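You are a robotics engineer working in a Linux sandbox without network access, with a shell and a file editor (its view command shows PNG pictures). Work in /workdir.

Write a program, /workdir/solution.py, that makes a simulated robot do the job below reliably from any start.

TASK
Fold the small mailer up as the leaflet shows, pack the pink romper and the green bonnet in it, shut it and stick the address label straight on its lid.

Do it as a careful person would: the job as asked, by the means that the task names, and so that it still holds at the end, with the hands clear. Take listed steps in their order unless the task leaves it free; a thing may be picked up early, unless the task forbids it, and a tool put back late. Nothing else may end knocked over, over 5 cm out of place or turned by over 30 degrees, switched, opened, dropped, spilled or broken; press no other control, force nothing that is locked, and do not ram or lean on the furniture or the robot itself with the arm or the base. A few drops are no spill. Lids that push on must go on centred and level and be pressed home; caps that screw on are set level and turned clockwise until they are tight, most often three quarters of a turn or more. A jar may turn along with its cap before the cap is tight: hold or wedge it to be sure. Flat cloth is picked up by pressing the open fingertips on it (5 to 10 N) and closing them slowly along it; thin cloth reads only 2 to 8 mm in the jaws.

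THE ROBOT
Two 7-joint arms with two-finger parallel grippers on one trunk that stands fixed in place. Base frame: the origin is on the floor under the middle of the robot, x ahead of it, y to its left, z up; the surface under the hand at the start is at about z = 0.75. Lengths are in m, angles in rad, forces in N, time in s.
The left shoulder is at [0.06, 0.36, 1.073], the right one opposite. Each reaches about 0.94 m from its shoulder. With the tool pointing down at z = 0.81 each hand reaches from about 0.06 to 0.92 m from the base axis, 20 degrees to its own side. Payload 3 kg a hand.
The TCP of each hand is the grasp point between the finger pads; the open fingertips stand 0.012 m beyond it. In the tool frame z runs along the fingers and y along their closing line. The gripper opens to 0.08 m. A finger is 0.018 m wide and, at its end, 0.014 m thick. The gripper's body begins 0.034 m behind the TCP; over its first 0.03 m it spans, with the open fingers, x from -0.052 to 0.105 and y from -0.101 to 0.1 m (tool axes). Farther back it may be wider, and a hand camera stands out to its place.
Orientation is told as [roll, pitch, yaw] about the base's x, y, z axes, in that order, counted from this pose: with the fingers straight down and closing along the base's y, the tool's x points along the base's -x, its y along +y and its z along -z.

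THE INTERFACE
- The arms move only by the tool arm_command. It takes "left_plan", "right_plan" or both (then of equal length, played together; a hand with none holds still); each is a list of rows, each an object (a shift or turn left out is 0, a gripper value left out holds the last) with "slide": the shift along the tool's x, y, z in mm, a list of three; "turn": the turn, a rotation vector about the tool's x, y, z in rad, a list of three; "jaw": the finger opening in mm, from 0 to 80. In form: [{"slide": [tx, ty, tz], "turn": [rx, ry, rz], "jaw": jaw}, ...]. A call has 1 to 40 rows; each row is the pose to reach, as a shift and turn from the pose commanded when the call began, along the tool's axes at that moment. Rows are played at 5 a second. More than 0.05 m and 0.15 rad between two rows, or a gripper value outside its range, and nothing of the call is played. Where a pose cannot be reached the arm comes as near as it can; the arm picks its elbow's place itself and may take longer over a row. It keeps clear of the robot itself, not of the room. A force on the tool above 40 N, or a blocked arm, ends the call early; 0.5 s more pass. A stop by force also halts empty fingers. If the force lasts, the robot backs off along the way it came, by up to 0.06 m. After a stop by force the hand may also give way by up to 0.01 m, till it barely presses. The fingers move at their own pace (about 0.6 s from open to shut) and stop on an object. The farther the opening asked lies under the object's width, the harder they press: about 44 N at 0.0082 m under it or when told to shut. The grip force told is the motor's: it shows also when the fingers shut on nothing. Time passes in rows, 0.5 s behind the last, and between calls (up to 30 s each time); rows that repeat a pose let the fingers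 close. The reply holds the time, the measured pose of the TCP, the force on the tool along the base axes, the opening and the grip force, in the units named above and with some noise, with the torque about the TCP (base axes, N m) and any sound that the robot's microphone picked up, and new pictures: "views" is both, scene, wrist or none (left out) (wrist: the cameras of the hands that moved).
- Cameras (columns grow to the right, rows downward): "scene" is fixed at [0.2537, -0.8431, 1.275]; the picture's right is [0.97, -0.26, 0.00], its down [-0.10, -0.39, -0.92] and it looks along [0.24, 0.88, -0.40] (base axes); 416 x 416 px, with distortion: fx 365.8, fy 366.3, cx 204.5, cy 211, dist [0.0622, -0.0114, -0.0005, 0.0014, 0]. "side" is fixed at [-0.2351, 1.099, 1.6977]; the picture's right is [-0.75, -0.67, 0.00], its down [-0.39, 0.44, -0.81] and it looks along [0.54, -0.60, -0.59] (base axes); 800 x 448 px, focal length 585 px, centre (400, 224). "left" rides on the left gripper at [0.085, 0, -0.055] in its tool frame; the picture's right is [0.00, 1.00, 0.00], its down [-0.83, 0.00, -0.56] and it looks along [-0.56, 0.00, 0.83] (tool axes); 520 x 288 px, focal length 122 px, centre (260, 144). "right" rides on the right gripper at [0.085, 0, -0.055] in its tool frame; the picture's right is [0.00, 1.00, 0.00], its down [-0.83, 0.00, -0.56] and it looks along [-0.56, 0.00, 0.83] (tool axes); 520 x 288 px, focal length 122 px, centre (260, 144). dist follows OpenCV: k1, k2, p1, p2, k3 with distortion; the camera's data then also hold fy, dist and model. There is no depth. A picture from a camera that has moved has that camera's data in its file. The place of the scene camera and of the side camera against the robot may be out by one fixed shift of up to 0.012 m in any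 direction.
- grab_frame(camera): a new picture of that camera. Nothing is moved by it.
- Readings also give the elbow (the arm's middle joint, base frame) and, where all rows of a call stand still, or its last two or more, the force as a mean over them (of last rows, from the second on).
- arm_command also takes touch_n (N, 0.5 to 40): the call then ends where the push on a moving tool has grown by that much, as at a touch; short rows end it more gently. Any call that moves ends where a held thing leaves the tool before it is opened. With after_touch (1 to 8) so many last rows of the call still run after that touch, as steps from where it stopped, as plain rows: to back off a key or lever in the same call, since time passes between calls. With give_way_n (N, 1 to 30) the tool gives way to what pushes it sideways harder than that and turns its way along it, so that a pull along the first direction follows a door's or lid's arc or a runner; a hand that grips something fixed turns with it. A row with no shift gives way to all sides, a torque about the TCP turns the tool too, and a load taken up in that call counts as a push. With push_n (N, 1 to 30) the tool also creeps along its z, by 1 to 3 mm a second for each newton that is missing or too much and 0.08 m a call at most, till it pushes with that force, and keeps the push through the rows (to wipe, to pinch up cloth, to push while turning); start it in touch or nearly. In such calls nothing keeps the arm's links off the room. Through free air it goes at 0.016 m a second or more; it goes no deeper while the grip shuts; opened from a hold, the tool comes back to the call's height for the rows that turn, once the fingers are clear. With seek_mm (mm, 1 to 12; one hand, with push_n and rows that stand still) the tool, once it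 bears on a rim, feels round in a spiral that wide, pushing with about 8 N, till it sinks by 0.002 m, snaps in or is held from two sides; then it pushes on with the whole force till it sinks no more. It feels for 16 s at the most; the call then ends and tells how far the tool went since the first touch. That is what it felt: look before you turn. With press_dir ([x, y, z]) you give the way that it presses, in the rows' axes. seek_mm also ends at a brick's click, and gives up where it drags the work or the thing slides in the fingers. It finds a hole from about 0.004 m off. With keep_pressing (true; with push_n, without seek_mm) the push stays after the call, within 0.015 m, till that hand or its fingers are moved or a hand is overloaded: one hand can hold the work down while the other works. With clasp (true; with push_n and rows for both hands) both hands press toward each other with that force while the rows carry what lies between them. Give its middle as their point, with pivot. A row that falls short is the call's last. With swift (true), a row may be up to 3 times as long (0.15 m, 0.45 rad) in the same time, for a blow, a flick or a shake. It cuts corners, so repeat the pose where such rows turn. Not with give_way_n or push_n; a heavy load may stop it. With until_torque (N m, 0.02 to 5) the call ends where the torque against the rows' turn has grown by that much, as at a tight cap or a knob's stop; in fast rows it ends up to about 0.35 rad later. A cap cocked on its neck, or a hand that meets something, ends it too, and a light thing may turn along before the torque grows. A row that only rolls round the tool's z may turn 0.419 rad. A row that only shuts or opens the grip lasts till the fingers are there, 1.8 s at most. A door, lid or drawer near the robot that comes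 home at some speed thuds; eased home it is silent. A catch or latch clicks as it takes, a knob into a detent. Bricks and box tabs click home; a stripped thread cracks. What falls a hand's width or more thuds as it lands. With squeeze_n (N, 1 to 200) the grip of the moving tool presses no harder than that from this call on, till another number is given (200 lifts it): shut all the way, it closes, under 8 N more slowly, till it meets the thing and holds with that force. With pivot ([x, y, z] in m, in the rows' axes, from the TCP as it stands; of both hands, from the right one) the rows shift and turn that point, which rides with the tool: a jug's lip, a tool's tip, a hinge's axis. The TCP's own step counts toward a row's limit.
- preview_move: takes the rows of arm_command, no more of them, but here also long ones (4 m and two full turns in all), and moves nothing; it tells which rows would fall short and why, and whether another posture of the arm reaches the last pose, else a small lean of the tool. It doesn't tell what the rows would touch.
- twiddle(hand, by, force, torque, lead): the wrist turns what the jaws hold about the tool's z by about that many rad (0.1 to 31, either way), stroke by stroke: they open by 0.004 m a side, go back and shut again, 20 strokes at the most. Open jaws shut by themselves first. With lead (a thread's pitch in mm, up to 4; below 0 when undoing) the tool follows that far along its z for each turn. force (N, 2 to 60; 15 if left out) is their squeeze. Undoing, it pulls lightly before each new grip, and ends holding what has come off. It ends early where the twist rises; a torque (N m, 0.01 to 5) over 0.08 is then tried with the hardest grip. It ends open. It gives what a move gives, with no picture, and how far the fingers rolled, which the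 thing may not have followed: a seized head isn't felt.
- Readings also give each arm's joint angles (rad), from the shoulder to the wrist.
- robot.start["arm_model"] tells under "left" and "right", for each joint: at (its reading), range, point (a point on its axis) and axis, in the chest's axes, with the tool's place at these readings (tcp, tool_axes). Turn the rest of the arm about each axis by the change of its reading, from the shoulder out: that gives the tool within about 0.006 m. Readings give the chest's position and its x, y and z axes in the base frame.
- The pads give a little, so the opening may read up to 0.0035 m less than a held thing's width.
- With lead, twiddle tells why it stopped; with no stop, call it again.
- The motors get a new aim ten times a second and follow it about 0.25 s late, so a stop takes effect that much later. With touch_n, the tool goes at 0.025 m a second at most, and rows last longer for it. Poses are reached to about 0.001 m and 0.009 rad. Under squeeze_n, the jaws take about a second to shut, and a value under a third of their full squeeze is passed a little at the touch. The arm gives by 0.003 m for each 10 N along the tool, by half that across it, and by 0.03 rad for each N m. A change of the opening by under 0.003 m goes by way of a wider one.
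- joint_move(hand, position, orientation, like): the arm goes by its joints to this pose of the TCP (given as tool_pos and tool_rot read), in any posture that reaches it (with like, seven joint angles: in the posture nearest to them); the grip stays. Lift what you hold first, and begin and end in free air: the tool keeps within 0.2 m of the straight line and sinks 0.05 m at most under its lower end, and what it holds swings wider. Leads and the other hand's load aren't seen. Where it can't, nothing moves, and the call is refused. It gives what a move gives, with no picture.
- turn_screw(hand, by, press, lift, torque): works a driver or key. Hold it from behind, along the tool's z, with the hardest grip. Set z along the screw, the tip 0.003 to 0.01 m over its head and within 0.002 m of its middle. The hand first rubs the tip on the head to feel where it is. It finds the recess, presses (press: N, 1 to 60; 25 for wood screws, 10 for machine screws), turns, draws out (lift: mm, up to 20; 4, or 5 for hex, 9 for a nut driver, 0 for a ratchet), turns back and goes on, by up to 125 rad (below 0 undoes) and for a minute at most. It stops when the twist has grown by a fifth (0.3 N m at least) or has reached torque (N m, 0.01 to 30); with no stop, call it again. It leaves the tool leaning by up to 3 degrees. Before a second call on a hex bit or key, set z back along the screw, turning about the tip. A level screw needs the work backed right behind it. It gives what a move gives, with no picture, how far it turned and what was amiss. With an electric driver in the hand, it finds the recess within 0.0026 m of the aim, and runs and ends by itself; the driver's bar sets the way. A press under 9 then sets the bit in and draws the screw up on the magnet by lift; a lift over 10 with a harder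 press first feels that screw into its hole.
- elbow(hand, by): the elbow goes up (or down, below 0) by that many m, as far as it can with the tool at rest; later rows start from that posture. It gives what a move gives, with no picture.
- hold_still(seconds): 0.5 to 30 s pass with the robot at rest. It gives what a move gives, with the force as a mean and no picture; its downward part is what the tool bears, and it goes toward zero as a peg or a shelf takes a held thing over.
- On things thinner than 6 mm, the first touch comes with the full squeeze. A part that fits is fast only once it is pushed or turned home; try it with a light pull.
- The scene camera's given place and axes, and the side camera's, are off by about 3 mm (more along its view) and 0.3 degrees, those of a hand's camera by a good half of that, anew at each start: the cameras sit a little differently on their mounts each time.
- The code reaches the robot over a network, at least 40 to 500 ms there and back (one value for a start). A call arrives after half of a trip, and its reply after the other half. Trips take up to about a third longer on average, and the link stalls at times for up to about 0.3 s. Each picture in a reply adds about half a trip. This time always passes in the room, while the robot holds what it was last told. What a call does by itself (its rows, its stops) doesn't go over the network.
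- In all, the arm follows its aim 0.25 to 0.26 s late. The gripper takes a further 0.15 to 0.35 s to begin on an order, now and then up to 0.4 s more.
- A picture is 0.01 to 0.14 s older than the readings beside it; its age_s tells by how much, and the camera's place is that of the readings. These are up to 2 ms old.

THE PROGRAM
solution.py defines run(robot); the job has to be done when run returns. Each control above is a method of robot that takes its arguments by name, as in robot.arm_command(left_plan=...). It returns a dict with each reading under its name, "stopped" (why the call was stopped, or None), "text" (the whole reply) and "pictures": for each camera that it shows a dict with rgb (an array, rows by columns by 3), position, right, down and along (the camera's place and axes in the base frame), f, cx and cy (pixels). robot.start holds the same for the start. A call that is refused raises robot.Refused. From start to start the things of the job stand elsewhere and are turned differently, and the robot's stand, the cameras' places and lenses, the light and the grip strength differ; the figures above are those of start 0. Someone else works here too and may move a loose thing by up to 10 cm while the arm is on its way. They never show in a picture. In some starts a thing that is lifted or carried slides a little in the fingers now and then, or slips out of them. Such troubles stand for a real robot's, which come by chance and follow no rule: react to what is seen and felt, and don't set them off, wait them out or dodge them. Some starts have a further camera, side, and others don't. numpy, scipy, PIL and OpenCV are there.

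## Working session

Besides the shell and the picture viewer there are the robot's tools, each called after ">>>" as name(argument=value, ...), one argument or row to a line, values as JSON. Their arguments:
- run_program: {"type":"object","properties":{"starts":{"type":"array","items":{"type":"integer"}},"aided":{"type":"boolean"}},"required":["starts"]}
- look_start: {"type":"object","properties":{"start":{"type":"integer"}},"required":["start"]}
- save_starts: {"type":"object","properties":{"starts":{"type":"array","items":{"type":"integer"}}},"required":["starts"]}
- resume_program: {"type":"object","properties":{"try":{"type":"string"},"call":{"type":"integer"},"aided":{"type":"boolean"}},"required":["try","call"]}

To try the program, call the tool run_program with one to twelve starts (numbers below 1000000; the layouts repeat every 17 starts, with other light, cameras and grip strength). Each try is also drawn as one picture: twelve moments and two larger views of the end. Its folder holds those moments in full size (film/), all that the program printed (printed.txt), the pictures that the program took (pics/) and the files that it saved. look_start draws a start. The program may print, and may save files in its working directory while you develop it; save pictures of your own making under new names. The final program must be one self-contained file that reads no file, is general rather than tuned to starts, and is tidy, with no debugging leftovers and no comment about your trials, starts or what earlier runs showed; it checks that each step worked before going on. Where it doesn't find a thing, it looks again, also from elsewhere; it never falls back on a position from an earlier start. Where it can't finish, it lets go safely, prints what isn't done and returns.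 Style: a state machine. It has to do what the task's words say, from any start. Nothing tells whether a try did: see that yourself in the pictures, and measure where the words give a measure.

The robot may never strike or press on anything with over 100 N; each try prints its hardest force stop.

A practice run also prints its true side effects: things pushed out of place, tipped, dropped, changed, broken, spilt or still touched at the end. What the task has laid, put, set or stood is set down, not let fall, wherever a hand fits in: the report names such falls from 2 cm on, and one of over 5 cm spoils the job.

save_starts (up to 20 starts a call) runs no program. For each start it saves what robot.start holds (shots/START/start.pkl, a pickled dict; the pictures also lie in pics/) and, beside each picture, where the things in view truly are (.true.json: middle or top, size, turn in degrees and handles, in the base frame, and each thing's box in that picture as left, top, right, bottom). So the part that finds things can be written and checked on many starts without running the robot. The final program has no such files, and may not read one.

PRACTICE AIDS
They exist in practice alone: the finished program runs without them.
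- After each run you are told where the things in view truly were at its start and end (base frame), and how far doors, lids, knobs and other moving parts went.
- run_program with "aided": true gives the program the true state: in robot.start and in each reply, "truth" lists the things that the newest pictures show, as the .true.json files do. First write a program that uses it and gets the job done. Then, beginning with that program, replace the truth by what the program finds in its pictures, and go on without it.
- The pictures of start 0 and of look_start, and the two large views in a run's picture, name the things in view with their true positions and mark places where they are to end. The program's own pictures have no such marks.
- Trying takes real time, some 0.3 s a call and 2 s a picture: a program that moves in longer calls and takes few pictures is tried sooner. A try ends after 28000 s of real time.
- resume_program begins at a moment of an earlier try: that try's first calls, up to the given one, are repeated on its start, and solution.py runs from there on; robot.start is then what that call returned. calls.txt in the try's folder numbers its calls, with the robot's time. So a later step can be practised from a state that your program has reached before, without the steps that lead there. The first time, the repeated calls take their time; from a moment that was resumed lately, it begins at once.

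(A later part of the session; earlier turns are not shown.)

```bash
cd /workdir; cat src/i_job2.py
```

```text
    # ---- the garments

    def pack_romper(self):
        self.pack('pink', 30)
        return 'pack_bonnet'

    def pack_bonnet(self):
        self.pack('green', 33)
        return 'crease_flaps'

    def pack(self, colour, height):
        arms = self.arms
        self.pick_garment(colour)
        arms.frame = self.box

        def held(x, y, z):
            return tip_at((x, y, z), attitude(-6, 13))
        arms.move(LEFT, held(-25, 170, 175), held(-10, 15, 175), settle=1)
        if arms.width(LEFT) < 1:
            raise Trouble(f'the {colour} garment slipped from the fingers')
        arms.move(LEFT, held(-8, 15, height + 55), held(-6, 28, height + 22), held(-5, 36, height), step=20, settle=2)
        arms.jaws(LEFT, 44)
        arms.move(LEFT, held(-10, 34, 110), held(-30, 40, 180), step=25)
        arms.move(LEFT, lookout(-10, 40, 215), settle=2)
        if self.eyes.packed(colour, self.box) < 1000:
            raise Trouble(f'the {colour} garment is not in the mailer')
        self.look(front=3, back=3)

    def seek_garment(self, colour):
        arms, edge = self.arms, self.eyes.table_edge
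        arms.frame = BASE
        for x, y in ((190, 370), (170, 500), (260, 180)):
            place = Frame(edge.x + x, self.middle + y)
            arms.move(LEFT, lookout(place.x + 40, place.y - 40, 260), settle=2)
            ends = self.eyes.garment(colour, place, 250)
            if ends:
                return ends
        raise Trouble(f'the {colour} garment is not to be seen')

    def pick_garment(self, colour):
        """Presses the open fingers on one end of the garment and shuts them along it."""
        arms, ends = self.arms, self.seek_garment(colour)
        for _ in range(4):
            for arms.frame in ends:
                if arms.reaches(LEFT, [garment_pinch(z) for z in (150, 40, 4)]):
                    break
            else:
                raise Trouble(f'the {colour} garment is out of reach')
            aimed_at = arms.frame
            arms.move(LEFT, garment_pinch(150), garment_pinch(40), settle=2)
            ends = self.eyes.garment(colour, aimed_at, 120)
            if ends and np.linalg.norm(ends[0].origin - aimed_at.origin) < 12:
                arms.frame = min(ends, key=lambda end: abs(end.yaw - aimed_at.yaw))
                arms.move(LEFT, garment_pinch(22), step=12, settle=1)
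                if arms.move(LEFT, garment_pinch(4), step=3, touch_n=3):
                    here = arms.aimed(LEFT)
                    arms.move(LEFT, *[here.opened(jaw) for jaw in (78, 78, 78, 62, 46, 30, 15, 0, 0)], push_n=10)
                    arms.shift(LEFT, (0, 0, 40), step=15, settle=1)
                    if arms.width(LEFT) > 1:
                        arms.shift(LEFT, (0, 0, 130))
                        return
                ends = None
            arms.move(LEFT, arms.aimed(LEFT).shifted(z=110).opened(78))
            ends = ends or self.seek_garment(colour)
        raise Trouble(f'the {colour} garment could not be picked up')

    # ---- the lid

    def crease_flaps(self):
        """The right hand holds the front wall while the left folds the lid's tuck flap and its left wing."""
        arms = self.arms
        self.look_from_above(front=3, back=3, lid=3)
        lid, grip = Lid(self.box.folds['back']), (88, 48.0, 64.0, 25.0)
        arms.home(LEFT)
        self.hold_wall(RIGHT, *grip, jaw=26)
        arms.move(RIGHT, wall_grip(*grip).shifted(z=-3), step=4, settle=1)
        arms.move(LEFT, tip_at((-20, 90, 270), attitude(), 0), tip_at((85, 30, 270), attitude()), lid.tuck_push(0, 22), settle=1)
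        arms.move(LEFT, *[lid.tuck_push(fold) for fold in (0, 15, 30, 45, 60, 75, 90, 100, 112, 121)], step=8, settle=2)
        arms.move(LEFT, lid.tuck_push(100), lid.tuck_push(80), lid.tuck_push(52), lid.tuck_push(52, 25), step=25)
        arms.shift(LEFT, (20, 80, 70))
        self.crease_wing(LEFT, lid)
        self.let_go_wall(RIGHT, *grip, jaw=22)
        arms.shift(RIGHT, (-30, 60, 40))
        self.expect(LEFT, tuck=58, wing=88)
        self.look_from_above(LEFT, back=3, lid=4, tuck=10, wing=12)
        if self.box.folds['tuck'] < 40 or self.fold(LEFT, 'wing') < 65:
            raise Trouble("the lid's tuck flap or left wing did not stay folded")
        return 'crease_right_wing'

    def crease_right_wing(self):
        arms = self.arms
        arms.home(RIGHT)
        arms.move(LEFT, edge_pin(-110, 170), edge_pin(-90, 85), edge_pin(-49, 76), settle=1)
        arms.move(LEFT, edge_pin(-49, 66), step=3)
        arms.pin(LEFT, 14)
        self.crease_wing(RIGHT, Lid(self.box.folds['back']))
        arms.unpin(LEFT)
        arms.shift(LEFT, (-50, 0, 10), (-60, 40, 110))
        self.expect(RIGHT, wing=88)
        self.look_from_above(RIGHT, back=3, lid=4, tuck=6, wing=12)
        if self.fold(RIGHT, 'wing') < 65:
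            raise Trouble("the lid's right wing did not stay folded")
        return 'shut'

    def crease_wing(self, side, lid):
        arms, start = self.arms, lid.wing_push(0, gap=24)
        arms.move(side, start.shifted(0, 75, 70), start.shifted(0, 40, 20), start, settle=1)
        arms.move(side, *[lid.wing_push(fold) for fold in range(0, 106, 15)],
                  lid.wing_push(120, 39), lid.wing_push(132, 36), lid.wing_push(142, 34), step=8, settle=1)
        arms.move(side, lid.wing_push(152, 32), lid.wing_push(162, 32), step=4, settle=2)
        arms.wait(20)
        clear = lid.wing_push(70, gap=25)
        arms.move(side, lid.wing_push(140, 34), *[lid.wing_push(fold) for fold in (120, 95, 70)],
                  clear, clear.shifted(-10, 50, 50), step=25)

    def shut(self):
        """One hand pinches the tuck flap against the lid, carries it down inside the front wall and presses."""
        arms, folds = self.arms, self.box.folds
        lid, tip, rest = Lid(folds['back']), folds['back'] + folds['lid'] - 90, folds['tuck']
        arms.home(LEFT)
        start = lid.front_finger(tip, rest, -25, 14)
        arms.move(LEFT, start.shifted(-20, 30, 70), start.shifted(0, 0, 25), start, settle=2)
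        arms.move(LEFT, *[lid.front_finger(*step, -25) for step in (
            (tip, rest), (7, rest + 4), (11, max(70, rest + 9)), (13, max(82, rest + 16)))], step=4)
        arms.move(LEFT, lid.front_finger(14, 93, -27), step=4, settle=1)
        for tip, jaw in ((14, 41.5), (16, 38.0), (20, 34.6), (24, 31.2)):
            arms.move(LEFT, lid.pinch(tip, jaw), step=4, settle=1)
        arms.move(LEFT, *[lid.pinch(tip, 31.2) for tip in (30, 38, 46, 54)], lid.rear_finger(60, 24, 31.2), step=5, settle=1)
        arms.move(LEFT, *[lid.rear_finger(tip, lean, 31.2, 30, out) for tip, lean, out in (
            (66, 24, 0), (70, 20, 0), (75, 14, 0), (80, 6, 0), (85, -4, 1), (89, -8, 2))], step=4, turn=4, settle=2)
        arms.pin(LEFT, 12)
        arms.wait(30)
        arms.unpin(LEFT)
        arms.shift(LEFT, (0, 0, 25), (0, 20, 110), step=20)
        self.expect(lid=175 - folds['back'], tuck=92)
        self.look_from_above(front=3, back=3, lid=8)
        if self.lid_gap() > 14:
            raise Trouble('the lid did not stay shut')
        return 'label'

    def lid_gap(self):
        return LID * cos(self.box.folds['back'] + self.box.folds['lid'] - 90)

    # ---- the label

    def label(self):
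        skew = self.pick_label()
        self.lay_label(skew)
        return 'rub_label'

    def seek_label(self):
        arms, edge = self.arms, self.eyes.table_edge
        arms.frame = BASE
        for x, y in ((125, 375), (200, 450), (200, 250)):
            place = Frame(edge.x + x, self.middle - y)
            arms.move(RIGHT, lookout(place.x + 60, -place.y - 30, 230), settle=2)
            found = self.eyes.label('right', place, 130, 44, LABEL_HEIGHT)
            if found:
                return Frame(*place.to_base((*found[:2], 0))[:2], found[2])
        raise Trouble('the label is not to be seen')

    def pick_label(self):
        """Pinches the label's free end from the side and lifts it as the jaws shut. Returns the hand's skew."""
        arms = self.arms
        arms.home(RIGHT)
        arms.frame = label = self.seek_label()
        arms.move(RIGHT, lookout(50, 0, 150), settle=2)
        found = self.eyes.label('right', label, 110, 24, LABEL_HEIGHT)
        if not found:
            raise Trouble('the label is not to be seen')
        arms.frame = label = Frame(*label.to_base((*found[:2], 0))[:2], label.yaw + found[2])
        arms.home(RIGHT, Pose(np.array([520.0, 300.0, 300.0]), attitude()))
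        for skew in (0, 10, -12, -24):
            def pinch(y, z, jaw, slope=38):
                return label_pinch(y, z, slope, jaw, skew)
            if arms.reaches(RIGHT, [pinch(70, 170, 34), pinch(55, 89, 34), pinch(17.5, 62, 34), pinch(14, 170, 0, 50)]):
                break
        else:
            raise Trouble('the label is out of reach')
        arms.move(RIGHT, pinch(70, 170, 34), pinch(55, 89, 34), settle=2)
        found = self.eyes.label('right', label, 15, 8, LABEL_HEIGHT)
        arms.move(RIGHT, pinch(17.5, 62, 34), step=12, settle=2)
        arms.move(RIGHT, pinch(17.5, 66, 24), pinch(17.5, 69, 24), settle=3)
        arms.move(RIGHT, pinch(17.5, 74, 14), pinch(16.5, 86, 7), pinch(13.5, 100, 0), pinch(10.5, 110, 0), settle=4)
        arms.move(RIGHT, pinch(10.5, 175, 0, 50), step=15, settle=1)
        return skew

    def lay_label(self, skew):
        """Sets the label's far edge on the lid, lowers it about that edge, presses, and peels the finger off."""
        arms, depth = self.arms, 10.5
        top = LID_TOP + self.lid_gap() * 0.85

        def edge(angle, slope, jaw, up=0.0):
            return label_pinch(-30 + 60 * cos(angle), top + 60 * sin(angle) + up, slope, jaw, skew, depth)
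        arms.frame = self.box
        arms.move(LEFT, lookout(40, 150, 200), lookout(40, 140, 135))
        arms.move(RIGHT, edge(50, 50, 0, 75), edge(50, 50, 0, 12), settle=2)
        hand = arms.measured(RIGHT)
        held = hand.axes @ attitude(0, skew, -90).T
        found = self.eyes.label('left', Plane(hand.point((0, 0, 12 - depth)) + held @ (31.5, 30, 0), held), 18, 20)
        arms.move(RIGHT, edge(50, 50, 0), step=3, settle=1)
        arms.move(RIGHT, *[edge(50, 50, jaw) for jaw in (8, 16, 24, 30)], settle=2)
        arms.move(RIGHT, *[edge(angle, slope, 30) for angle, slope in ((46, 62), (40, 74), (33, 84), (30, 92), (29, 95))],
                  step=8, settle=2)
        arms.move(RIGHT, edge(14, 95, 30), step=3, touch_n=4)
        press = {'push_n': 8, 'press_dir': arms.downward(RIGHT)}
        arms.move(RIGHT, settle=3, **press)
        here = arms.aimed(RIGHT)
        arms.move(RIGHT, *[Pose(here.point((0, (jaw - 30) / 2, 0)), here.axes, jaw) for jaw in range(35, 75, 5)],
                  settle=3, **press)
        arms.shift(RIGHT, (0, 0, 30), (0, 30, 100), step=15)

    def rub_label(self):
        arms = self.arms
        self.look_from_above(lid=4)
        top = LID_TOP + self.lid_gap() / 2
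        found = self.eyes.label('left', self.box, 40, 24, top)
        if not found:
            raise Trouble('the label is not on the lid')
        arms.home(RIGHT)
        arms.frame = Frame(*self.box.to_base((*found[:2], 0))[:2], self.box.yaw + found[2])
        arms.move(LEFT, tip_at((-30, 0, 130), attitude(), 20))
        for x in (-30, -10, 10, 30):
            arms.move(LEFT, tip_at((x, 0, top + 14), attitude()))
            arms.move(LEFT, tip_at((x, 0, LID_TOP - 8), attitude()), step=3, touch_n=5)
            arms.move(LEFT, settle=4, push_n=9)
            arms.shift(LEFT, (0, 0, 18))
        arms.shift(LEFT, (0, 30, 100))
        arms.frame = self.box
        self.look_from_above(lid=4)
        self.eyes.label('left', self.box, 40, 24, top)
        return None

    # ---- the machine

    def run(self, state='survey'):
        while state:
            state = getattr(self, state)()


def run(robot):
    Job(robot).run()
```

```bash
cd /workdir; cat src/c_views.py src/d_fit.py
```

```text
# ---------------------------------------------------------------------------------------------------- pictures

CARD_REDNESS = 0.2      # log(R/G) of the card above that of the table
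TABLE_DEPTH = 560.0     # from the table's front edge to the stacked cartons, which are brown like the mailer


def sample(image, pixels):
    pixels = (np.asarray(pixels) - 0.5).astype(np.float32)
    return cv2.remap(image, pixels[..., 0], pixels[..., 1], cv2.INTER_LINEAR)


def paint(mask, pixels, value=1):
    if len(pixels) > 2:
        cv2.fillPoly(mask, [((np.clip(pixels, -3e4, 3e4) - 0.5) * 16).astype(np.int32)], value, shift=4)


def hand_parts(jaw):
    """Corner points of the palm and the fingers' parts in the tool's frame, a little oversize."""
    def block(depth, *levels):
        return np.array([(x, y, z) for x in (-depth, depth) for z, *across in levels for y in across], float)
    parts = [block(23, (-33, -104, 104), (-50, -104, 104))]
    for inner in (jaw / 2, -jaw / 2 - 1e-3):
        out = math.copysign(1, inner)
        parts.append(block(11, (13, inner - out, inner + 16 * out), (-6, inner - out, inner + 17 * out)))
        parts.append(block(12, (-5, inner + out, inner + 17 * out), (-24, inner + 9 * out, inner + 29 * out),
                           (-36, inner + 4 * out, inner + 29 * out)))
    return parts


class View:
    """A picture, the camera that took it, and which of its pixels show card and which the table."""

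    def __init__(self, camera, picture, mount, hands=(), table_edge=None):
        self.camera, self.mount = camera, mount
        self.position = np.array(picture['position'], float) * 1000
        self.axes = np.array([picture['right'], picture['down'], picture['along']], float)
        self.focus = np.array([picture['f'], picture.get('fy', picture['f'])], float)
        self.centre = np.array([picture['cx'], picture['cy']], float)
        self.distortion = np.array(picture.get('dist', np.zeros(5)), float)
        self.rgb = np.asarray(picture['rgb'], np.float32)
        self.shape = self.rgb.shape[:2]
        self.clear = self.clear_of(hands)
        self.classify(table_edge)

    def placed(self, mount=None):
        """The camera's place and axes, corrected by how it sits on its mount (a shift and a turn)."""
        mount = self.mount if mount is None else mount
        return self.position + mount[:3] @ self.axes, Rotation.from_rotvec(np.radians(mount[3:])).as_matrix() @ self.axes

    def project(self, points, mount=None):
        """Pixels of points in the base frame; nan for those behind the camera."""
        position, axes = self.placed(mount)
        local = (np.asarray(points, float) - position) @ axes.T
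        flat = local[..., :2] / np.where(local[..., 2:] > 8, local[..., 2:], np.nan)
        if self.distortion.any():
            k1, k2, p1, p2, k3 = self.distortion
            x, y = flat[..., 0], flat[..., 1]
            r2 = np.minimum(x * x + y * y, 1.5)
            gain = 1 + r2 * (k1 + r2 * (k2 + r2 * k3))
            flat = np.stack([x * gain + 2 * p1 * x * y + p2 * (r2 + 2 * x * x),
                             y * gain + 2 * p2 * x * y + p1 * (r2 + 2 * y * y)], -1)
        return self.centre + self.focus * flat

    def clear_of(self, hands):
        """The pixels that the given hands (poses in the base frame) leave free."""
        clear = np.ones(self.shape, np.uint8)
        for hand in hands:
            for part in hand_parts(hand.jaw):
                pixels = self.project(hand.tcp + part @ hand.axes.T)
                if np.isfinite(pixels).all():
                    paint(clear, cv2.convexHull(pixels.astype(np.float32))[:, 0], 0)
        if self.camera in SIDE.values():
            clear[-self.shape[0] // 7:] = 0
        return clear.astype(bool)

    def within(self, table_edge):
        """The pixels that look at the table's plane short of the cartons."""
        rows, columns = np.indices(self.shape)
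        flat = (np.stack([columns, rows], -1) + 0.5 - self.centre) / self.focus
        rays = np.dstack([flat, np.ones(self.shape)]) @ self.axes
        reach = (TABLE - self.position[2]) / np.minimum(rays[..., 2], -1e-3)
        x, y = (self.position[k] + reach * rays[..., k] for k in (0, 1))
        near, far = (100, 1000) if table_edge is None else (table_edge.x - 90, table_edge.x + TABLE_DEPTH)
        return (rays[..., 2] < 0) & (near < x) & (x < far) & (abs(y) < 750)

    def classify(self, table_edge):
        soft = cv2.GaussianBlur(self.rgb, (0, 0), 0.7) + 8
        red, self.blue = np.log(soft[..., 0] / soft[..., 1]), np.log(soft[..., 2] / soft[..., 1])
        usable = self.clear & self.within(table_edge) & (soft[..., 1] > 26)
        olive = usable & (red + 0.35 * self.blue < -0.1) & (self.blue < -0.33)
        self.red = red - (np.median(red[olive]) if olive.sum() > 200 else 0.0)
        self.table = usable & (abs(self.red) < 0.07) & (self.blue < -0.25)
        self.card = usable & (abs(self.red - CARD_REDNESS - 0.03) < 0.13) & (abs(self.blue + 0.4) < 0.24)
        self.evidence = self.card.astype(np.float32) - self.table

    def plan(self, image, frame, half_size, height=0.0, cell=2.0):
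        """The image as seen from straight above on a level plane. Rows run along x and columns along y."""
        x, y = (np.arange(-half, half + cell / 2, cell) for half in half_size)
        points = np.stack(np.broadcast_arrays(x[:, None], y[None, :], height), -1)
        return sample(np.asarray(image, np.float32), np.nan_to_num(self.project(frame.to_base(points)), nan=-9))


def find_table_edge(views, beside):
    """A frame on the table's front edge, level with the place `beside`, its x pointing into the table."""
    frame, half, cell = Frame(400, beside.y), (300, 280), 1.0
    points = []
    for view in views:
        table = view.plan(view.table, frame, half, cell=cell)[:, ::8] > 0.5
        clear = view.plan(view.clear, frame, half, cell=cell)[:, ::8] > 0.5
        for k in range(table.shape[1]):
            runs = np.flatnonzero(np.convolve(table[:, k], np.ones(8), 'valid') == 8)
            if len(runs) and runs[0] > 15 and clear[runs[0] - 15:runs[0], k].all():
                points.append((frame.x - half[0] + (runs[0] - 0.5) * cell, k * 8 * cell - half[1]))
    if len(points) < 30:
        return None
    x, y = np.array(points).T
    lines = [(slope, x[k] - slope * y[k]) for slope in np.linspace(-0.2, 0.2, 41) for k in range(0, len(x), 5)]
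    slope, at = max(lines, key=lambda line: np.sum(abs(x - line[0] * y - line[1]) < 2.5))
    on_edge = abs(x - slope * y - at) < 3
    if on_edge.sum() < 25:
        return None
    slope, at = np.polyfit(y[on_edge], x[on_edge], 1)
    return Frame(at, beside.y, -heading(1, slope))
# ------------------------------------------------------------------------------ fitting the mailer to pictures

def along_outline(outline, spacing=5.0):
    """Points round a panel's outline, on its lower and upper face, and the outline's direction at each."""
    corners = np.array(outline, float)
    points, directions = [], []
    for start, end in zip(corners, np.roll(corners, -1, 0)):
        length = np.linalg.norm(end - start)
        for share in np.linspace(0, 1, math.ceil(length / spacing), endpoint=False):
            points.append(start + share * (end - start))
            directions.append((end - start) / length * (share > 0))
    flat = np.zeros((len(points), 1))
    return np.array([np.hstack([points, flat]), np.hstack([points, flat + CARD]), np.hstack([directions, flat])])


OUTLINES = {name: along_outline(panel[3]) for name, panel in PANELS.items()}
OUTLINE_ENDS = np.cumsum([outline.shape[1] for outline in OUTLINES.values()])
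PLACE = ('x', 'y', 'yaw')


def outline_points(mailer):
    """The lower points, the upper points and the directions of all outlines, in the base frame."""
    places = mailer.panel_places()
    return np.hstack([outline @ places[name][0].T + np.outer((1, 1, 0), places[name][1])[:, None]
                      for name, outline in OUTLINES.items()])


def varied(mailer, names, changes):
    mailer = mailer.copy()
    for name, change in zip(names, changes):
        if name in PLACE:
            setattr(mailer, name, getattr(mailer, name) + change)
        else:
            mailer.folds[name] += change
    return mailer


def silhouette(view, points):
    mask = np.zeros(view.shape, np.uint8)
    for face in view.project(points[:2]):
        for pixels in np.split(face, OUTLINE_ENDS[:-1]):
            paint(mask, pixels[np.isfinite(pixels[:, 0])])
    return mask


def overlap(mailer, views):
    """Card less table within the silhouettes, as a share of all the card in view."""
    points = outline_points(mailer)
    covered = sum(float(view.evidence[silhouette(view, points) > 0].sum()) for view in views)
    return covered / max(500.0, sum(float(view.card.sum()) for view in views))


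def mismatch(mailer, views):
    """Table well inside the silhouettes and card well outside, as a share of all the card in view."""
    points, wrong, card = outline_points(mailer), 0, 0
    for view in views:
        mask, brush = silhouette(view, points), np.ones((5, 5), np.uint8)
        around = cv2.dilate(mask, np.ones((41, 41), np.uint8)) > cv2.dilate(mask, brush)
        wrong += np.sum(view.table & (cv2.erode(mask, brush) > 0)) + np.sum(view.card & around)
        card += np.sum(view.card & (mask > 0))
    return wrong / card if card > 500 else 1.0


def search(mailer, views, spreads):
    """Shifts and folds the mailer, in ever smaller steps, till it covers the card in the pictures best."""
    names, scale = list(spreads), np.array(list(spreads.values()), float)

    def worth(changes):
        return overlap(varied(mailer, names, changes * scale), views) - 0.001 * changes @ changes

    best = np.zeros(len(names))
    top = worth(best)
    for step in (1.0, 0.5, 0.25, 0.12, 0.06):
        for _ in range(5):
            before = top
            for way in np.vstack([np.eye(len(names)), -np.eye(len(names))]):
                value = worth(best + step * way)
                if value > top:
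                    best, top = best + step * way, value
            if top == before:
                break
    return varied(mailer, names, best * scale)


def edge_matches(view, points, reach):
    """Where the silhouette's edges are in the picture: face and number of each point, its pixel and normal."""
    lower, upper, ahead = view.project(np.stack([points[0], points[1], points[0] + points[2]]))
    along = ahead - lower
    length = np.linalg.norm(along, axis=1)
    with np.errstate(invalid='ignore'):
        chosen = np.flatnonzero((length > 0.12) & np.isfinite(upper[:, 0]) & (abs(lower - view.centre) < view.centre).all(1))
    if not len(chosen):
        return chosen, chosen, np.zeros((0, 2)), np.zeros((0, 2))
    normal = along[chosen, ::-1] * (1, -1) / length[chosen, None]
    chosen, normal = np.tile(chosen, 2), np.vstack([normal, -normal])
    face = (np.sum((upper - lower)[chosen] * normal, 1) > 0).astype(int)
    pixel = np.stack([lower, upper])[face, chosen]

    def across(image, start, offsets):
        return sample(image, start[:, None] + np.asarray(offsets)[..., None] * normal[:, None])

    inside = across(silhouette(view, points).astype(np.float32), pixel, [-3, 1.5, 3, 4.5])
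    offsets = np.arange(-reach - 4, reach + 5)
    card, table = (across(mask.astype(np.float32), pixel, offsets) for mask in (view.card, view.table))
    count = 2 * reach + 1
    steps = np.minimum(card[:, :count] + card[:, 1:count + 1] + card[:, 2:count + 2],
                       table[:, 6:count + 6] + table[:, 7:count + 7] + table[:, 8:]) / 3
    good = (inside[:, 0] > 0.9) & (inside[:, 1:].max(1) < 0.3) & (steps.max(1) > 0.85)
    weight = np.where(steps > 0.85, np.exp(-(offsets[4:-4] / reach) ** 2), 1e-9)
    found = pixel + normal * ((weight @ offsets[4:-4]) / weight.sum(1))[:, None]
    for _ in range(2):
        colours = across(view.rgb, found, np.arange(-3.5, 3.6, 0.5))
        inner, outer = colours[:, :3].mean(1), colours[:, -3:].mean(1)
        contrast = np.sum((inner - outer) ** 2, 1) + 1e-6
        share = np.einsum('nkc,nc->nk', colours[:, 3:-3] - outer[:, None], inner - outer) / contrast[:, None]
        found = found + normal * np.clip((share.sum(1) - 4.5) * 0.5, -1.5, 1.5)[:, None]
    good &= contrast > 15 ** 2
    return face[good], chosen[good], found[good], normal[good]


def fit_edges(mailer, views, spreads, mount_spreads=None):
    """Least squares on the silhouette's edges. With mount_spreads, the cameras' mounts are corrected too.

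    Returns the mailer and how uncertain each fitted number still is."""
    names, cameras = list(spreads), sorted(mount_spreads or ())
    scale = np.concatenate([list(spreads.values()), *[mount_spreads[camera] for camera in cameras]])
    mounts = {view.camera: view.mount for view in views}
    changes = np.zeros(len(scale))
    for reach in (9, 6, 4, 3, 2):
        now = varied(mailer, names, changes)
        points = outline_points(now)
        nudged = [outline_points(varied(now, [name], [0.1])) for name in names]
        normal_matrix, pull = np.diag(scale ** -2.0), -changes / scale ** 2
        for view in views:
            face, chosen, found, normal = edge_matches(view, points, reach)
            pixel = view.project(points[face, chosen])
            slopes = np.zeros((len(scale), len(chosen), 2))
            for k, moved in enumerate(nudged):
                slopes[k] = view.project(moved[face, chosen]) - pixel
            if view.camera in cameras:
                first = len(names) + 6 * cameras.index(view.camera)
                for k in range(6):
                    slopes[first + k] = view.project(points[face, chosen], view.mount + 0.1 * np.eye(6)[k]) - pixel
            slopes = np.nan_to_num(np.sum(slopes * normal, -1) / 0.1)
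            error = np.sum((found - pixel) * normal, 1)
            weight = 0.5 / (1 + (3 * error / reach) ** 2)
            normal_matrix += slopes * weight @ slopes.T
            pull += slopes * weight @ error
        step = np.linalg.solve(normal_matrix, pull)
        changes += step
        for k, camera in enumerate(cameras):
            mounts[camera] += step[len(names) + 6 * k:][:6]
    doubt = np.sqrt(np.diag(np.linalg.inv(normal_matrix)))
    return varied(mailer, names, changes), dict(zip(names, doubt))
```

```bash
cd /workdir; cat src/e_things.py src/f_eyes.py dev/harness.py build.py tr.sh
```

```text
# ------------------------------------------------------------------------ finding the garments and the label

GARMENT_SIZE, GARMENT_HEIGHT = (53.0, 148.0), 10.0
LABEL_SIZE = (80.0, 60.0)


class Plane(NamedTuple):
    """A frame of any slope."""
    origin: np.ndarray
    axes: np.ndarray

    def to_base(self, points):
        return self.origin + np.asarray(points, float) @ self.axes.T


def best_rectangle(image, cell, size, candidates, band):
    """Of the candidates (x, y, yaw from the plan's middle), the one that is brightest against what lies round it.

    Returns it and its contrast. The plan is nan where it is hidden."""
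    along, depth = np.meshgrid(np.linspace(-0.42, 0.42, 9), band * np.array([0.3, 0.65, 1.0]))
    probes = []
    for axis, way in ((0, 1), (0, -1), (1, 1), (1, -1)):
        for inward in (1, -1):
            probe = np.stack([way * (size[axis] / 2 - inward * depth), along * size[1 - axis]], -1).reshape(-1, 2)
            probes.append(probe[:, ::-1] if axis else probe)
    probes, best = np.array(probes) / cell, (None, -np.inf)
    middle, limit = (np.array(image.shape) - 1) / 2, np.array(image.shape) - 1
    xs, ys, yaws = candidates
    places = np.stack(np.meshgrid(xs, ys, indexing='ij'), -1).reshape(-1, 2)
    for yaw in yaws:
        cells = np.rint(middle + places[:, None, None] / cell + probes @ rot('z', yaw)[:2, :2].T).astype(int)
        cells = np.clip(cells, 0, limit)
        values = image[cells[..., 0], cells[..., 1]]
        steps = values[:, ::2] - values[:, 1::2]
        sides = np.nansum(steps, -1) / np.maximum(np.isfinite(steps).sum(-1), 14)
        contrast = (sides.mean(1) + np.sort(sides, 1)[:, :2].mean(1)) / 2
        if contrast.max() > best[1]:
            best = ((*places[contrast.argmax()], yaw), float(contrast.max()))
    return best


def around(centre, spans, steps):
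    return [middle + np.arange(-span, span + step / 2, step) for middle, span, step in zip(centre, spans, steps)]


def visible_plan(view, image, frame, half_size, height, cell):
    seen = view.plan(view.clear, frame, half_size, height, cell) > 0.9
    return np.where(seen, view.plan(image, frame, half_size, height, cell), np.nan)


def garment_colour(view, colour):
    if colour == 'pink':
        return view.clear & (view.red > 0.14) & (view.blue > -0.1) & (view.rgb.max(2) > 45)
    return view.clear & (view.red < -0.14) & (view.blue + 0.25 * view.red < -0.07) & (view.rgb.max(2) > 45)


def find_garment(view, colour, near, span):
    """The frame of the bagged garment within `span` of the frame `near`, its y along the bag, or None."""
    cell, half = 2.0, (span + 90, span + 90)
    colours = garment_colour(view, colour)
    patch = (view.plan(colours, near, half, GARMENT_HEIGHT, cell) > 0.5).astype(np.uint8)
    count, labels = cv2.connectedComponents(cv2.morphologyEx(patch, cv2.MORPH_CLOSE, np.ones((5, 5), np.uint8)))
    found = []
    for k in range(1, count):
        points = np.argwhere(labels == k) * cell - half
        if not 1200 < len(points) * cell ** 2 < 8000:
            continue
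        lengthwise = np.linalg.eigh(np.cov(points.T))[1][:, 1]
        x, y, _ = near.to_base((*points.mean(0), 0))
        guess, size = Frame(x, y, near.yaw + heading(*lengthwise) - 90), (80, 130)
        blue = visible_plan(view, view.blue, guess, size, GARMENT_HEIGHT, 1.0)
        table = view.plan(view.table, guess, size, GARMENT_HEIGHT, 1.0) > 0.5
        if table.sum() < 3000:
            continue
        bag = np.clip((blue - np.nanmedian(blue[table])) / 0.3, 0, 1)
        bag += 0.5 * view.plan(colours, guess, size, GARMENT_HEIGHT, 1.0)
        (x, y, yaw), contrast = best_rectangle(bag, 1.0, GARMENT_SIZE, around((0, 0, 0), (14, 36, 20), (2, 2, 2)), 14)
        found.append((contrast, Frame(*guess.to_base((x, y, 0))[:2], guess.yaw + yaw)))
    contrast, garment = max(found, key=lambda pair: pair[0], default=(0, None))
    return garment if contrast > 0.35 else None


def find_label(view, plane, span, turn, height=0.0):
    """The label's x, y and yaw in a plane, within `span` and `turn` of its middle, or None."""
    whiteness = np.log(view.rgb.min(2) + 10)
    half = (span + 65, span + 65)
    rough, contrast = best_rectangle(visible_plan(view, whiteness, plane, half, height, 1.0), 1.0, LABEL_SIZE,
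                                     around((0, 0, 0), (span, span, turn), (3, 3, 4)), 7)
    if contrast < 0.2:
        return None
    image = visible_plan(view, view.rgb.min(2), plane, half, height, 0.4)
    return best_rectangle(image, 0.4, LABEL_SIZE, around(rough, (3.2, 3.2, 4), (0.4, 0.4, 0.5)), 3.5)[0]


def find_free_middle(views, x, y):
    """The middle of the free stretch of table at `x`, between the things that lie left and right of `y`."""
    frame, half, cell = Frame(x, y), (50, 420), 4.0
    free = np.max([view.plan(view.table | view.card, frame, half, cell=cell) for view in views], 0) > 0.5
    taken = np.flatnonzero(np.convolve(free.mean(0) < 0.7, np.ones(5), 'same') == 5) * cell - half[1]
    left, right = taken[taken > 0].min(initial=half[1]), taken[taken < 0].max(initial=-half[1])
    if left - right < 490:
        return y
    return y + float(np.clip(0, right + 268, left - 268) if left - right > 536 else (left + right) / 2)
# ---------------------------------------------------------------------------------------------------- the eyes

WRIST_MOUNT = np.array([1.7, 1.7, 1.7, 0.2, 0.2, 0.2])
MOUNT_SPREADS = {'left': WRIST_MOUNT, 'right': WRIST_MOUNT, 'scene': np.array([7, 7, 8, 0.3, 0.3, 0.3])}
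ALL_CAMERAS = tuple(MOUNT_SPREADS)
SETTLED = {'x': 4.0, 'y': 4.0, 'yaw': 2.0}
MOVED = {'x': 50.0, 'y': 50.0, 'yaw': 12.0}
GOOD_MATCH = 0.03


class Eyes:
    """Takes pictures and finds the things of the job in them."""

    def __init__(self, robot, arms):
        self.robot, self.arms = robot, arms
        self.mounts = {camera: np.zeros(6) for camera in ALL_CAMERAS}
        self.table_edge = None

    def views(self, *cameras):
        hands = [self.arms.measured(side).opened(self.arms.width(side)) for side in SIDE]
        return [View(camera, self.robot.grab_frame(camera=camera)['pictures'][camera], self.mounts[camera],
                     hands, self.table_edge) for camera in cameras]

    def blank(self, views):
        """The flat blank, wherever it lies, or None."""
        guesses = [Mailer(x, y) for x in range(300, 701, 100) for y in range(-200, 201, 100)]
        blank = search(max(guesses, key=lambda guess: overlap(guess, views)), views, MOVED)
        blank, _ = fit_edges(blank, views, MOVED)
        return blank if mismatch(blank, views) < GOOD_MATCH else None

    def calibrate(self, blank, views):
        """Learns how each camera sits on its mount from several views of the flat blank."""
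        for mount in self.mounts.values():
            mount[:] = 0
        blank, _ = fit_edges(blank, views, MOVED, MOUNT_SPREADS)
        if mismatch(blank, views) > GOOD_MATCH:
            raise Trouble('the views of the blank do not agree')
        return blank

    def mailer(self, expected, views, folds):
        """The mailer near where it is expected or, failing that, farther off. `folds` are the uncertain creases."""
        found = []
        for place in (SETTLED, MOVED):
            rough = search(expected, views, {**place, **folds})
            mailer, _ = fit_edges(rough, views, {**SETTLED, **folds})
            found.append((mismatch(mailer, views), mailer))
            if found[-1][0] < GOOD_MATCH:
                return mailer
        wrong, mailer = min(found, key=lambda pair: pair[0])
        if wrong > 3 * GOOD_MATCH:
            raise Trouble('the mailer does not look as it should')
        return mailer

    def garment(self, colour, near, span):
        """The garment's frame, turned so that its free end lies along +y, or None."""
        view, = self.views('left')
        garment = find_garment(view, colour, near, span)
        if garment is None:
            return None
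        ends = [Frame(garment.x, garment.y, (garment.yaw + turn + 215) % 360 - 215) for turn in (0, 180)]
        return sorted(ends, key=lambda end: abs(end.yaw + 35))

    def packed(self, colour, box):
        """How much of the garment's colour shows within the mailer's walls, in square mm."""
        view, = self.views('left')
        return float(view.plan(garment_colour(view, colour), box, (46, 94), 25).sum()) * 4

    def label(self, camera, plane, span, turn, height=0.0):
        view, = self.views(camera)
        return find_label(view, plane, span, turn, height)


# ======================================================================================= development harness
import json, pickle, sys, time, traceback
TRUE_NAME = {'small mailer': 'floor', 'front wall': 'front', 'back wall': 'back', 'lid': 'lid', 'tuck flap': 'tuck'}
for _s in ('left', 'right'):
    for _a, _b in (('front ear', 'front ear'), ('back ear', 'back ear'), ('lid wing', 'wing'), ('outer wall', 'outer'), ('wall top', 'top'), ('inner wall', 'inner')):
        TRUE_NAME[_s + ' ' + _a] = _s + ' ' + _b
_ab = lambda n: ''.join(w[0] for w in n.split()) if ' ' in n else {'lid': 'LID'}.get(n, n[:2])
def note(s): open('trace.txt', 'a').write(s + '\n')
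def truth_of(r): return {t['name'].replace('small mailer ', ''): t for t in r.get('truth') or []}

def true_mailer(T, like):
    m = like.copy()
    for n, t in T.items():
        if n in TRUE_NAME and 'now' in t: m.folds[TRUE_NAME[n]] = t['now']
    if 'yaw' in T.get('small mailer', {}): m.folds['floor'] = T['small mailer']['tilt']; m.yaw = (T['small mailer']['yaw'] + 180) % 180 - 90
    for _ in range(2):
        P = Mailer(0, 0, m.yaw, m.folds).panel_places(); A, W = [], []
        for n, t in T.items():
            k = TRUE_NAME.get(n)
            if k in ('floor', 'front', 'back', 'left outer', 'right outer') or (k and 'ear' not in k and 'wing' not in k and abs(m.folds[PANELS[k][0]]) < 1 and abs(m.folds[PANELS[PANELS[k][0]][0] or 'floor']) < 1 and m.folds['floor'] < 1 and m.folds['back'] < 1):
                h = PANELS[k][1]; A.append((P[k][0] @ (*h, 1.25) + P[k][1])[:2]); W.append(np.array(t.get('pivot', t['centre'])[:2]) * 1000)
        if not A: return m
        A, W = np.array(A), np.array(W); a, w = A - A.mean(0), W - W.mean(0)
        m.x, m.y = W.mean(0) - A.mean(0)
        if len(A) > 2: m.yaw += math.degrees(math.atan2((a[:, 0] * w[:, 1] - a[:, 1] * w[:, 0]).sum(), (a * w).sum()))
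    return m

def folds_text(T):
    s = ' '.join('%s%.0f' % (_ab(TRUE_NAME[n]), t['now']) for n, t in sorted(T.items(), key=lambda p: TRUE_NAME.get(p[0], '')) if n in TRUE_NAME and 'now' in t and abs(t['now']) > 0.6)
    if 'yaw' in T.get('small mailer', {}):
        m = T['small mailer']; s += ' box(%.0f %.0f %.0f) y%.0f t%d' % (*(np.array(m['centre']) * 1000 - (0, 0, 751)), (m['yaw'] + 180) % 180 - 90, m['tilt'])
    return s

class Proxy:
    def __init__(self, robot, calls):
        self._robot, self.start, self.Refused, self.calls, self.job = robot, robot.start, robot.Refused, calls, None
        self.T = {}; self.said = ''
    def __getattr__(self, name):
        f = getattr(self._robot, name)
        def call(**kw):
            where = []; fr = sys._getframe(1)
            while fr:
                if isinstance(fr.f_locals.get('self'), Job): where.append('%s:%d' % (fr.f_code.co_name, fr.f_lineno))
                fr = fr.f_back
            try: r = f(**kw)
            except self.Refused as e:
                note('   REFUSED %s %s' % (name, e)); raise
            self.calls += 1
            self.T = truth_of(r)
            if name == 'grab_frame': self.frames.append((self.calls, kw['camera'], self.T)); return r
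            s = '%d t%.0f %s %s' % (self.calls, r.get('t', 0), where[0] if where else '', '' if name == 'arm_command' else name)
            if name == 'preview_move': note(s + ' ' + r['text'][:200].replace('\n', ' ')); return r
            F = self.job.arms.frame
            open('joints.txt', 'a').write('%d %s %s %s %s\n' % (self.calls, r['left_joint angles'], r['left_elbow'], r['right_joint angles'], r['right_elbow']))
            for side, h in SIDE.items():
                R = Rotation.from_euler('xyz', r[h + '_tool_rot']).as_matrix() @ DOWN
                p = F.from_base(np.array(r[h + '_tool_pos']) * 1000 + R @ FINGERTIP); force = np.array(r[h + '_wrist_force']) @ F.axes
                if h + '_plan' in kw or kw.get('hand') == h or np.linalg.norm(force) > 2:
                    s += ' %s(%.1f %.1f %.1f)F(%.0f %.0f %.0f)w%.1f' % (h[0].upper() if h + '_plan' in kw else h[0], *p, *force, r[h + '_width'] * 1000)
            if r['stopped']: s += ' STOP ' + r['stopped'][:150]
            for l in r['text'].split('\n'):
                if 'heard' in l or 'out of reach' in l: s += ' | ' + l[:220]
            ft = folds_text(self.T)
            if ft != self.said: s += '  [' + ft + ']'; self.said = ft
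            note(s)
            return r
        return call

def plain(m): return m and (m.x, m.y, m.yaw, dict(getattr(m, 'folds', {})))

class DevEyes(Eyes):
    log = []
    def views(self, *cameras):
        self.robot.frames = []
        hands = [tuple(self.arms.measured(side).opened(self.arms.width(side))) for side in SIDE]
        views = super().views(*cameras)
        self.T = {}
        for v, (n, c, T) in zip(views, self.robot.frames):
            v.rec = (n, c, hands, v.mount.copy(), plain(self.table_edge)); self.T.update(T)
        self.last_views = views
        return views
    def record(self, kind, views, **kw):
        self.log.append(dict(kind=kind, state=self.robot.state, views=[v.rec for v in views], truth=self.T, **kw)); pickle.dump(self.log, open('looks.pkl', 'wb'))
    def calibrate(self, blank, views):
        got = super().calibrate(blank, views); self.record('calibrate', views, got=plain(got))
        if self.T:
            t = true_mailer(self.T, got); note('   CAL err %.1f %.1f %.1f' % (got.x - t.x, got.y - t.y, got.yaw - t.yaw))
        return got
    def mailer(self, expected, views, folds, *more, **kw):
        t0 = time.process_time()
        try: got = super().mailer(expected, views, folds, *more, **kw)
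        except Trouble as e:
            got = None; error = e
        self.record('mailer', views, expected=plain(expected), folds=folds, got=plain(got), more=(more, kw))
        s = '   LOOK %d %.1fs' % (views[0].rec[0], time.process_time() - t0)
        if not self.T:
            if not got: raise error
            note(s + ' (%.1f %.1f %.1f) mis %.3f ' % (got.x, got.y, got.yaw, mismatch(got, views)) + ' '.join('%s%.0f' % (_ab(n), got.folds[n]) for n in folds)); return got
        t = true_mailer(self.T, expected); bad = not got
        if got:
            e = (*(got.origin - t.origin)[:2], got.yaw - t.yaw); fe = {n: got.folds[n] - t.folds[n] for n in folds}
            s += ' err(%.1f %.1f %.1f) mis %.3f/%.3f ' % (*e, mismatch(got, views), mismatch(t, views)) + ' '.join('%s%+.0f' % (_ab(n), v) for n, v in fe.items())
            bad = math.hypot(*e[:2]) > 3.5 or abs(e[2]) > 1.5 or any(abs(v) > (5 if n in ('front', 'back', 'lid', 'floor') else 10) for n, v in fe.items())
        note(s + (' FALLBACK' if bad and FALL else '') + '  true(%.1f %.1f %.1f) %s' % (t.x, t.y, t.yaw, folds_text(self.T)))
        if bad and FALL: return Mailer(t.x, t.y, t.yaw, {**expected.folds, **{n: t.folds[n] for n in folds}})
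        if not got: raise error
        return got
    def garment(self, colour, near, span):
        got = super().garment(colour, near, span); self.record('garment', self.last_views, colour=colour, near=plain(near), span=span, got=got and plain(got[0]))
        t = self.T.get({'pink': 'pink romper', 'green': 'green bonnet'}[colour])
        note('   GARMENT %s got %s true %s' % (colour, got and np.round(plain(got[0])[:3]), t and (t['centre'], t.get('yaw', 90) - 90, t.get('tilt'))))
        return got
    def packed(self, colour, box):
        got = super().packed(colour, box); self.record('packed', self.last_views, colour=colour, box=plain(box), got=got)
        note('   PACKED %s %.0f %s' % (colour, got, [(np.round(box.from_base(np.array(t['centre']) * 1000)).tolist(), t.get('yaw', 90) - 90, t.get('tilt'), t.get('foot_top_z')) for n, t in self.T.items() if n in ('pink romper', 'green bonnet')]))
        return got
    def label(self, camera, plane, span, turn, height=0.0):
        got = super().label(camera, plane, span, turn, height); self.record('label', self.last_views, plane=(plane.origin, plane.axes), span=span, turn=turn, height=height, got=got)
        t = self.T.get('address label')
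        note('   LABEL got %s true %s' % (got and np.round(got, 1), t and (np.round((np.array(t['centre']) * 1000 - plane.origin) @ plane.axes, 1).tolist(), round(t.get('yaw', 999) + 90 - heading(*plane.axes[:2, 0]), 1), t.get('tilt'))))
        return got

def snapshot(job):
    keep = {k: v for k, v in vars(job).items() if k not in ('arms', 'eyes', 'box') and isinstance(v, (int, float, str, bool, dict, list, tuple))}
    return json.loads(json.dumps(dict(box=plain(job.box), mounts={c: m.tolist() for c, m in job.eyes.mounts.items()}, edge=plain(job.eyes.table_edge),
                jaws=[job.arms.aims[s].jaw for s in SIDE], keep=keep), default=float))

def run(robot):
    R = None
    if robot.start['t'] > 0:
        here = np.r_[robot.start['left_tool_pos'], robot.start['right_tool_pos']]
        R = min(RESUMES, key=lambda r: abs(r['t'] - robot.start['t']) * 0.001 + np.linalg.norm(here - r['at']))
    proxy = Proxy(robot, R['call'] if R else 0)
    job = proxy.job = Job(proxy); job.eyes = DevEyes(proxy, job.arms)
    if R:
        job.place_box(Mailer(*R['box'])); job.eyes.table_edge = Frame(*R['edge'][:3]); vars(job).update(R['keep'])
        for c, m in R['mounts'].items(): job.eyes.mounts[c][:] = m
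        for s, j in zip(SIDE, R['jaws']): job.arms.aims[s] = job.arms.aims[s].opened(j)
    saved, clock = [], time.time()
    class Done(BaseException): pass
    def wrap(name):
        f = getattr(job, name)
        def state():
            proxy.state = name; r = job.arms.reply
            note('== %s call %d t=%.0f wall %.0f' % (name, proxy.calls, r['t'], time.time() - clock))
            if job.box:
                saved.append(dict(snapshot(job), state=name, call=proxy.calls, t=r['t'], at=list(r['left_tool_pos']) + list(r['right_tool_pos']))); json.dump(saved, open('states.json', 'w'))
            if name == STOP_AT: raise Done
            try: return f()
            except Trouble as e:
                note('!! TROUBLE ' + str(e)); print('TROUBLE', name, proxy.calls, str(e)[:140])
                if not RECOVER: job.eyes.views(*ALL_CAMERAS); note('   ' + folds_text(job.eyes.T)); raise Done
                raise
        setattr(job, name, state)
    for name in STATE_NAMES: wrap(name)
    try: job.run(R['state']) if R else job.run()
    except Done: pass
    except Exception: note(traceback.format_exc()); print(traceback.format_exc()[-400:])
    print('END', proxy.state, 't=%.0f wall=%.0f' % (job.arms.reply['t'], time.time() - clock))
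"""build.py [final] [stop=STATE] [fall=0] [recover=1] [resume=RUN:STATE[:k],...] [extra=file]"""
import sys, glob, json, re
opt = dict(a.split('=') if '=' in a else (a, 1) for a in sys.argv[1:])
parts = [open(f).read().strip('\n') for f in sorted(glob.glob('/workdir/src/*.py'))]
src = parts[0]
for p in parts[1:]: src += ('\n\n' if p.startswith(' ') else '\n\n\n') + p
src += '\n'
if 'final' not in opt:
    R = []
    for spec in filter(None, opt.get('resume', '').split(',')):
        run, state, *k = spec.split(':'); d, = glob.glob('/workdir/runs/%s*/states.json' % run if '_' not in run else '/workdir/runs/%s/states.json' % run)
        s = [s for s in json.load(open(d)) if s['state'] == state][int(k[0]) if k else 0]; R.append(s); print(d.split('/')[-2], state, 'call', s['call'], 't', s['t'])
    names = sorted(set(re.findall(r"return '([a-z_]+)'", src[src.index('class Job'):])) | {'survey'})
    names = [n for n in names if 'def %s(self)' % n in src]
    src += open('/workdir/dev/harness.py').read() + '\nRESUMES = %r\nSTOP_AT = %r\nFALL = %s\nRECOVER = %s\nSTATE_NAMES = %r\n' % (R, opt.get('stop'), opt.get('fall', 1), opt.get('recover', 0), names)
    if 'extra' in opt: src += open(opt['extra']).read()
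open('/workdir/solution.py', 'w').write(src)
compile(src, 'solution.py', 'exec')
#!/bin/bash
# tr.sh RUN FROM [TO]: compact trace
sed -n "/$2/,/${3:-NEVER}/p" runs/$1/trace.txt | sed -E 's/ (lbe|lfe|rbe|rfe|li|lo|lt|ri|ro|rt)-?[0-9]+\b//g; s/: the force on the tool changed by as much as was asked[^[]*/ touch /; s/F\((-?[01]) (-?[01]) (-?[01])\)//g; s/look_from_above/lfa/' | grep -v "lfa.*joint_move" | cut -c1-${W:-200}
```

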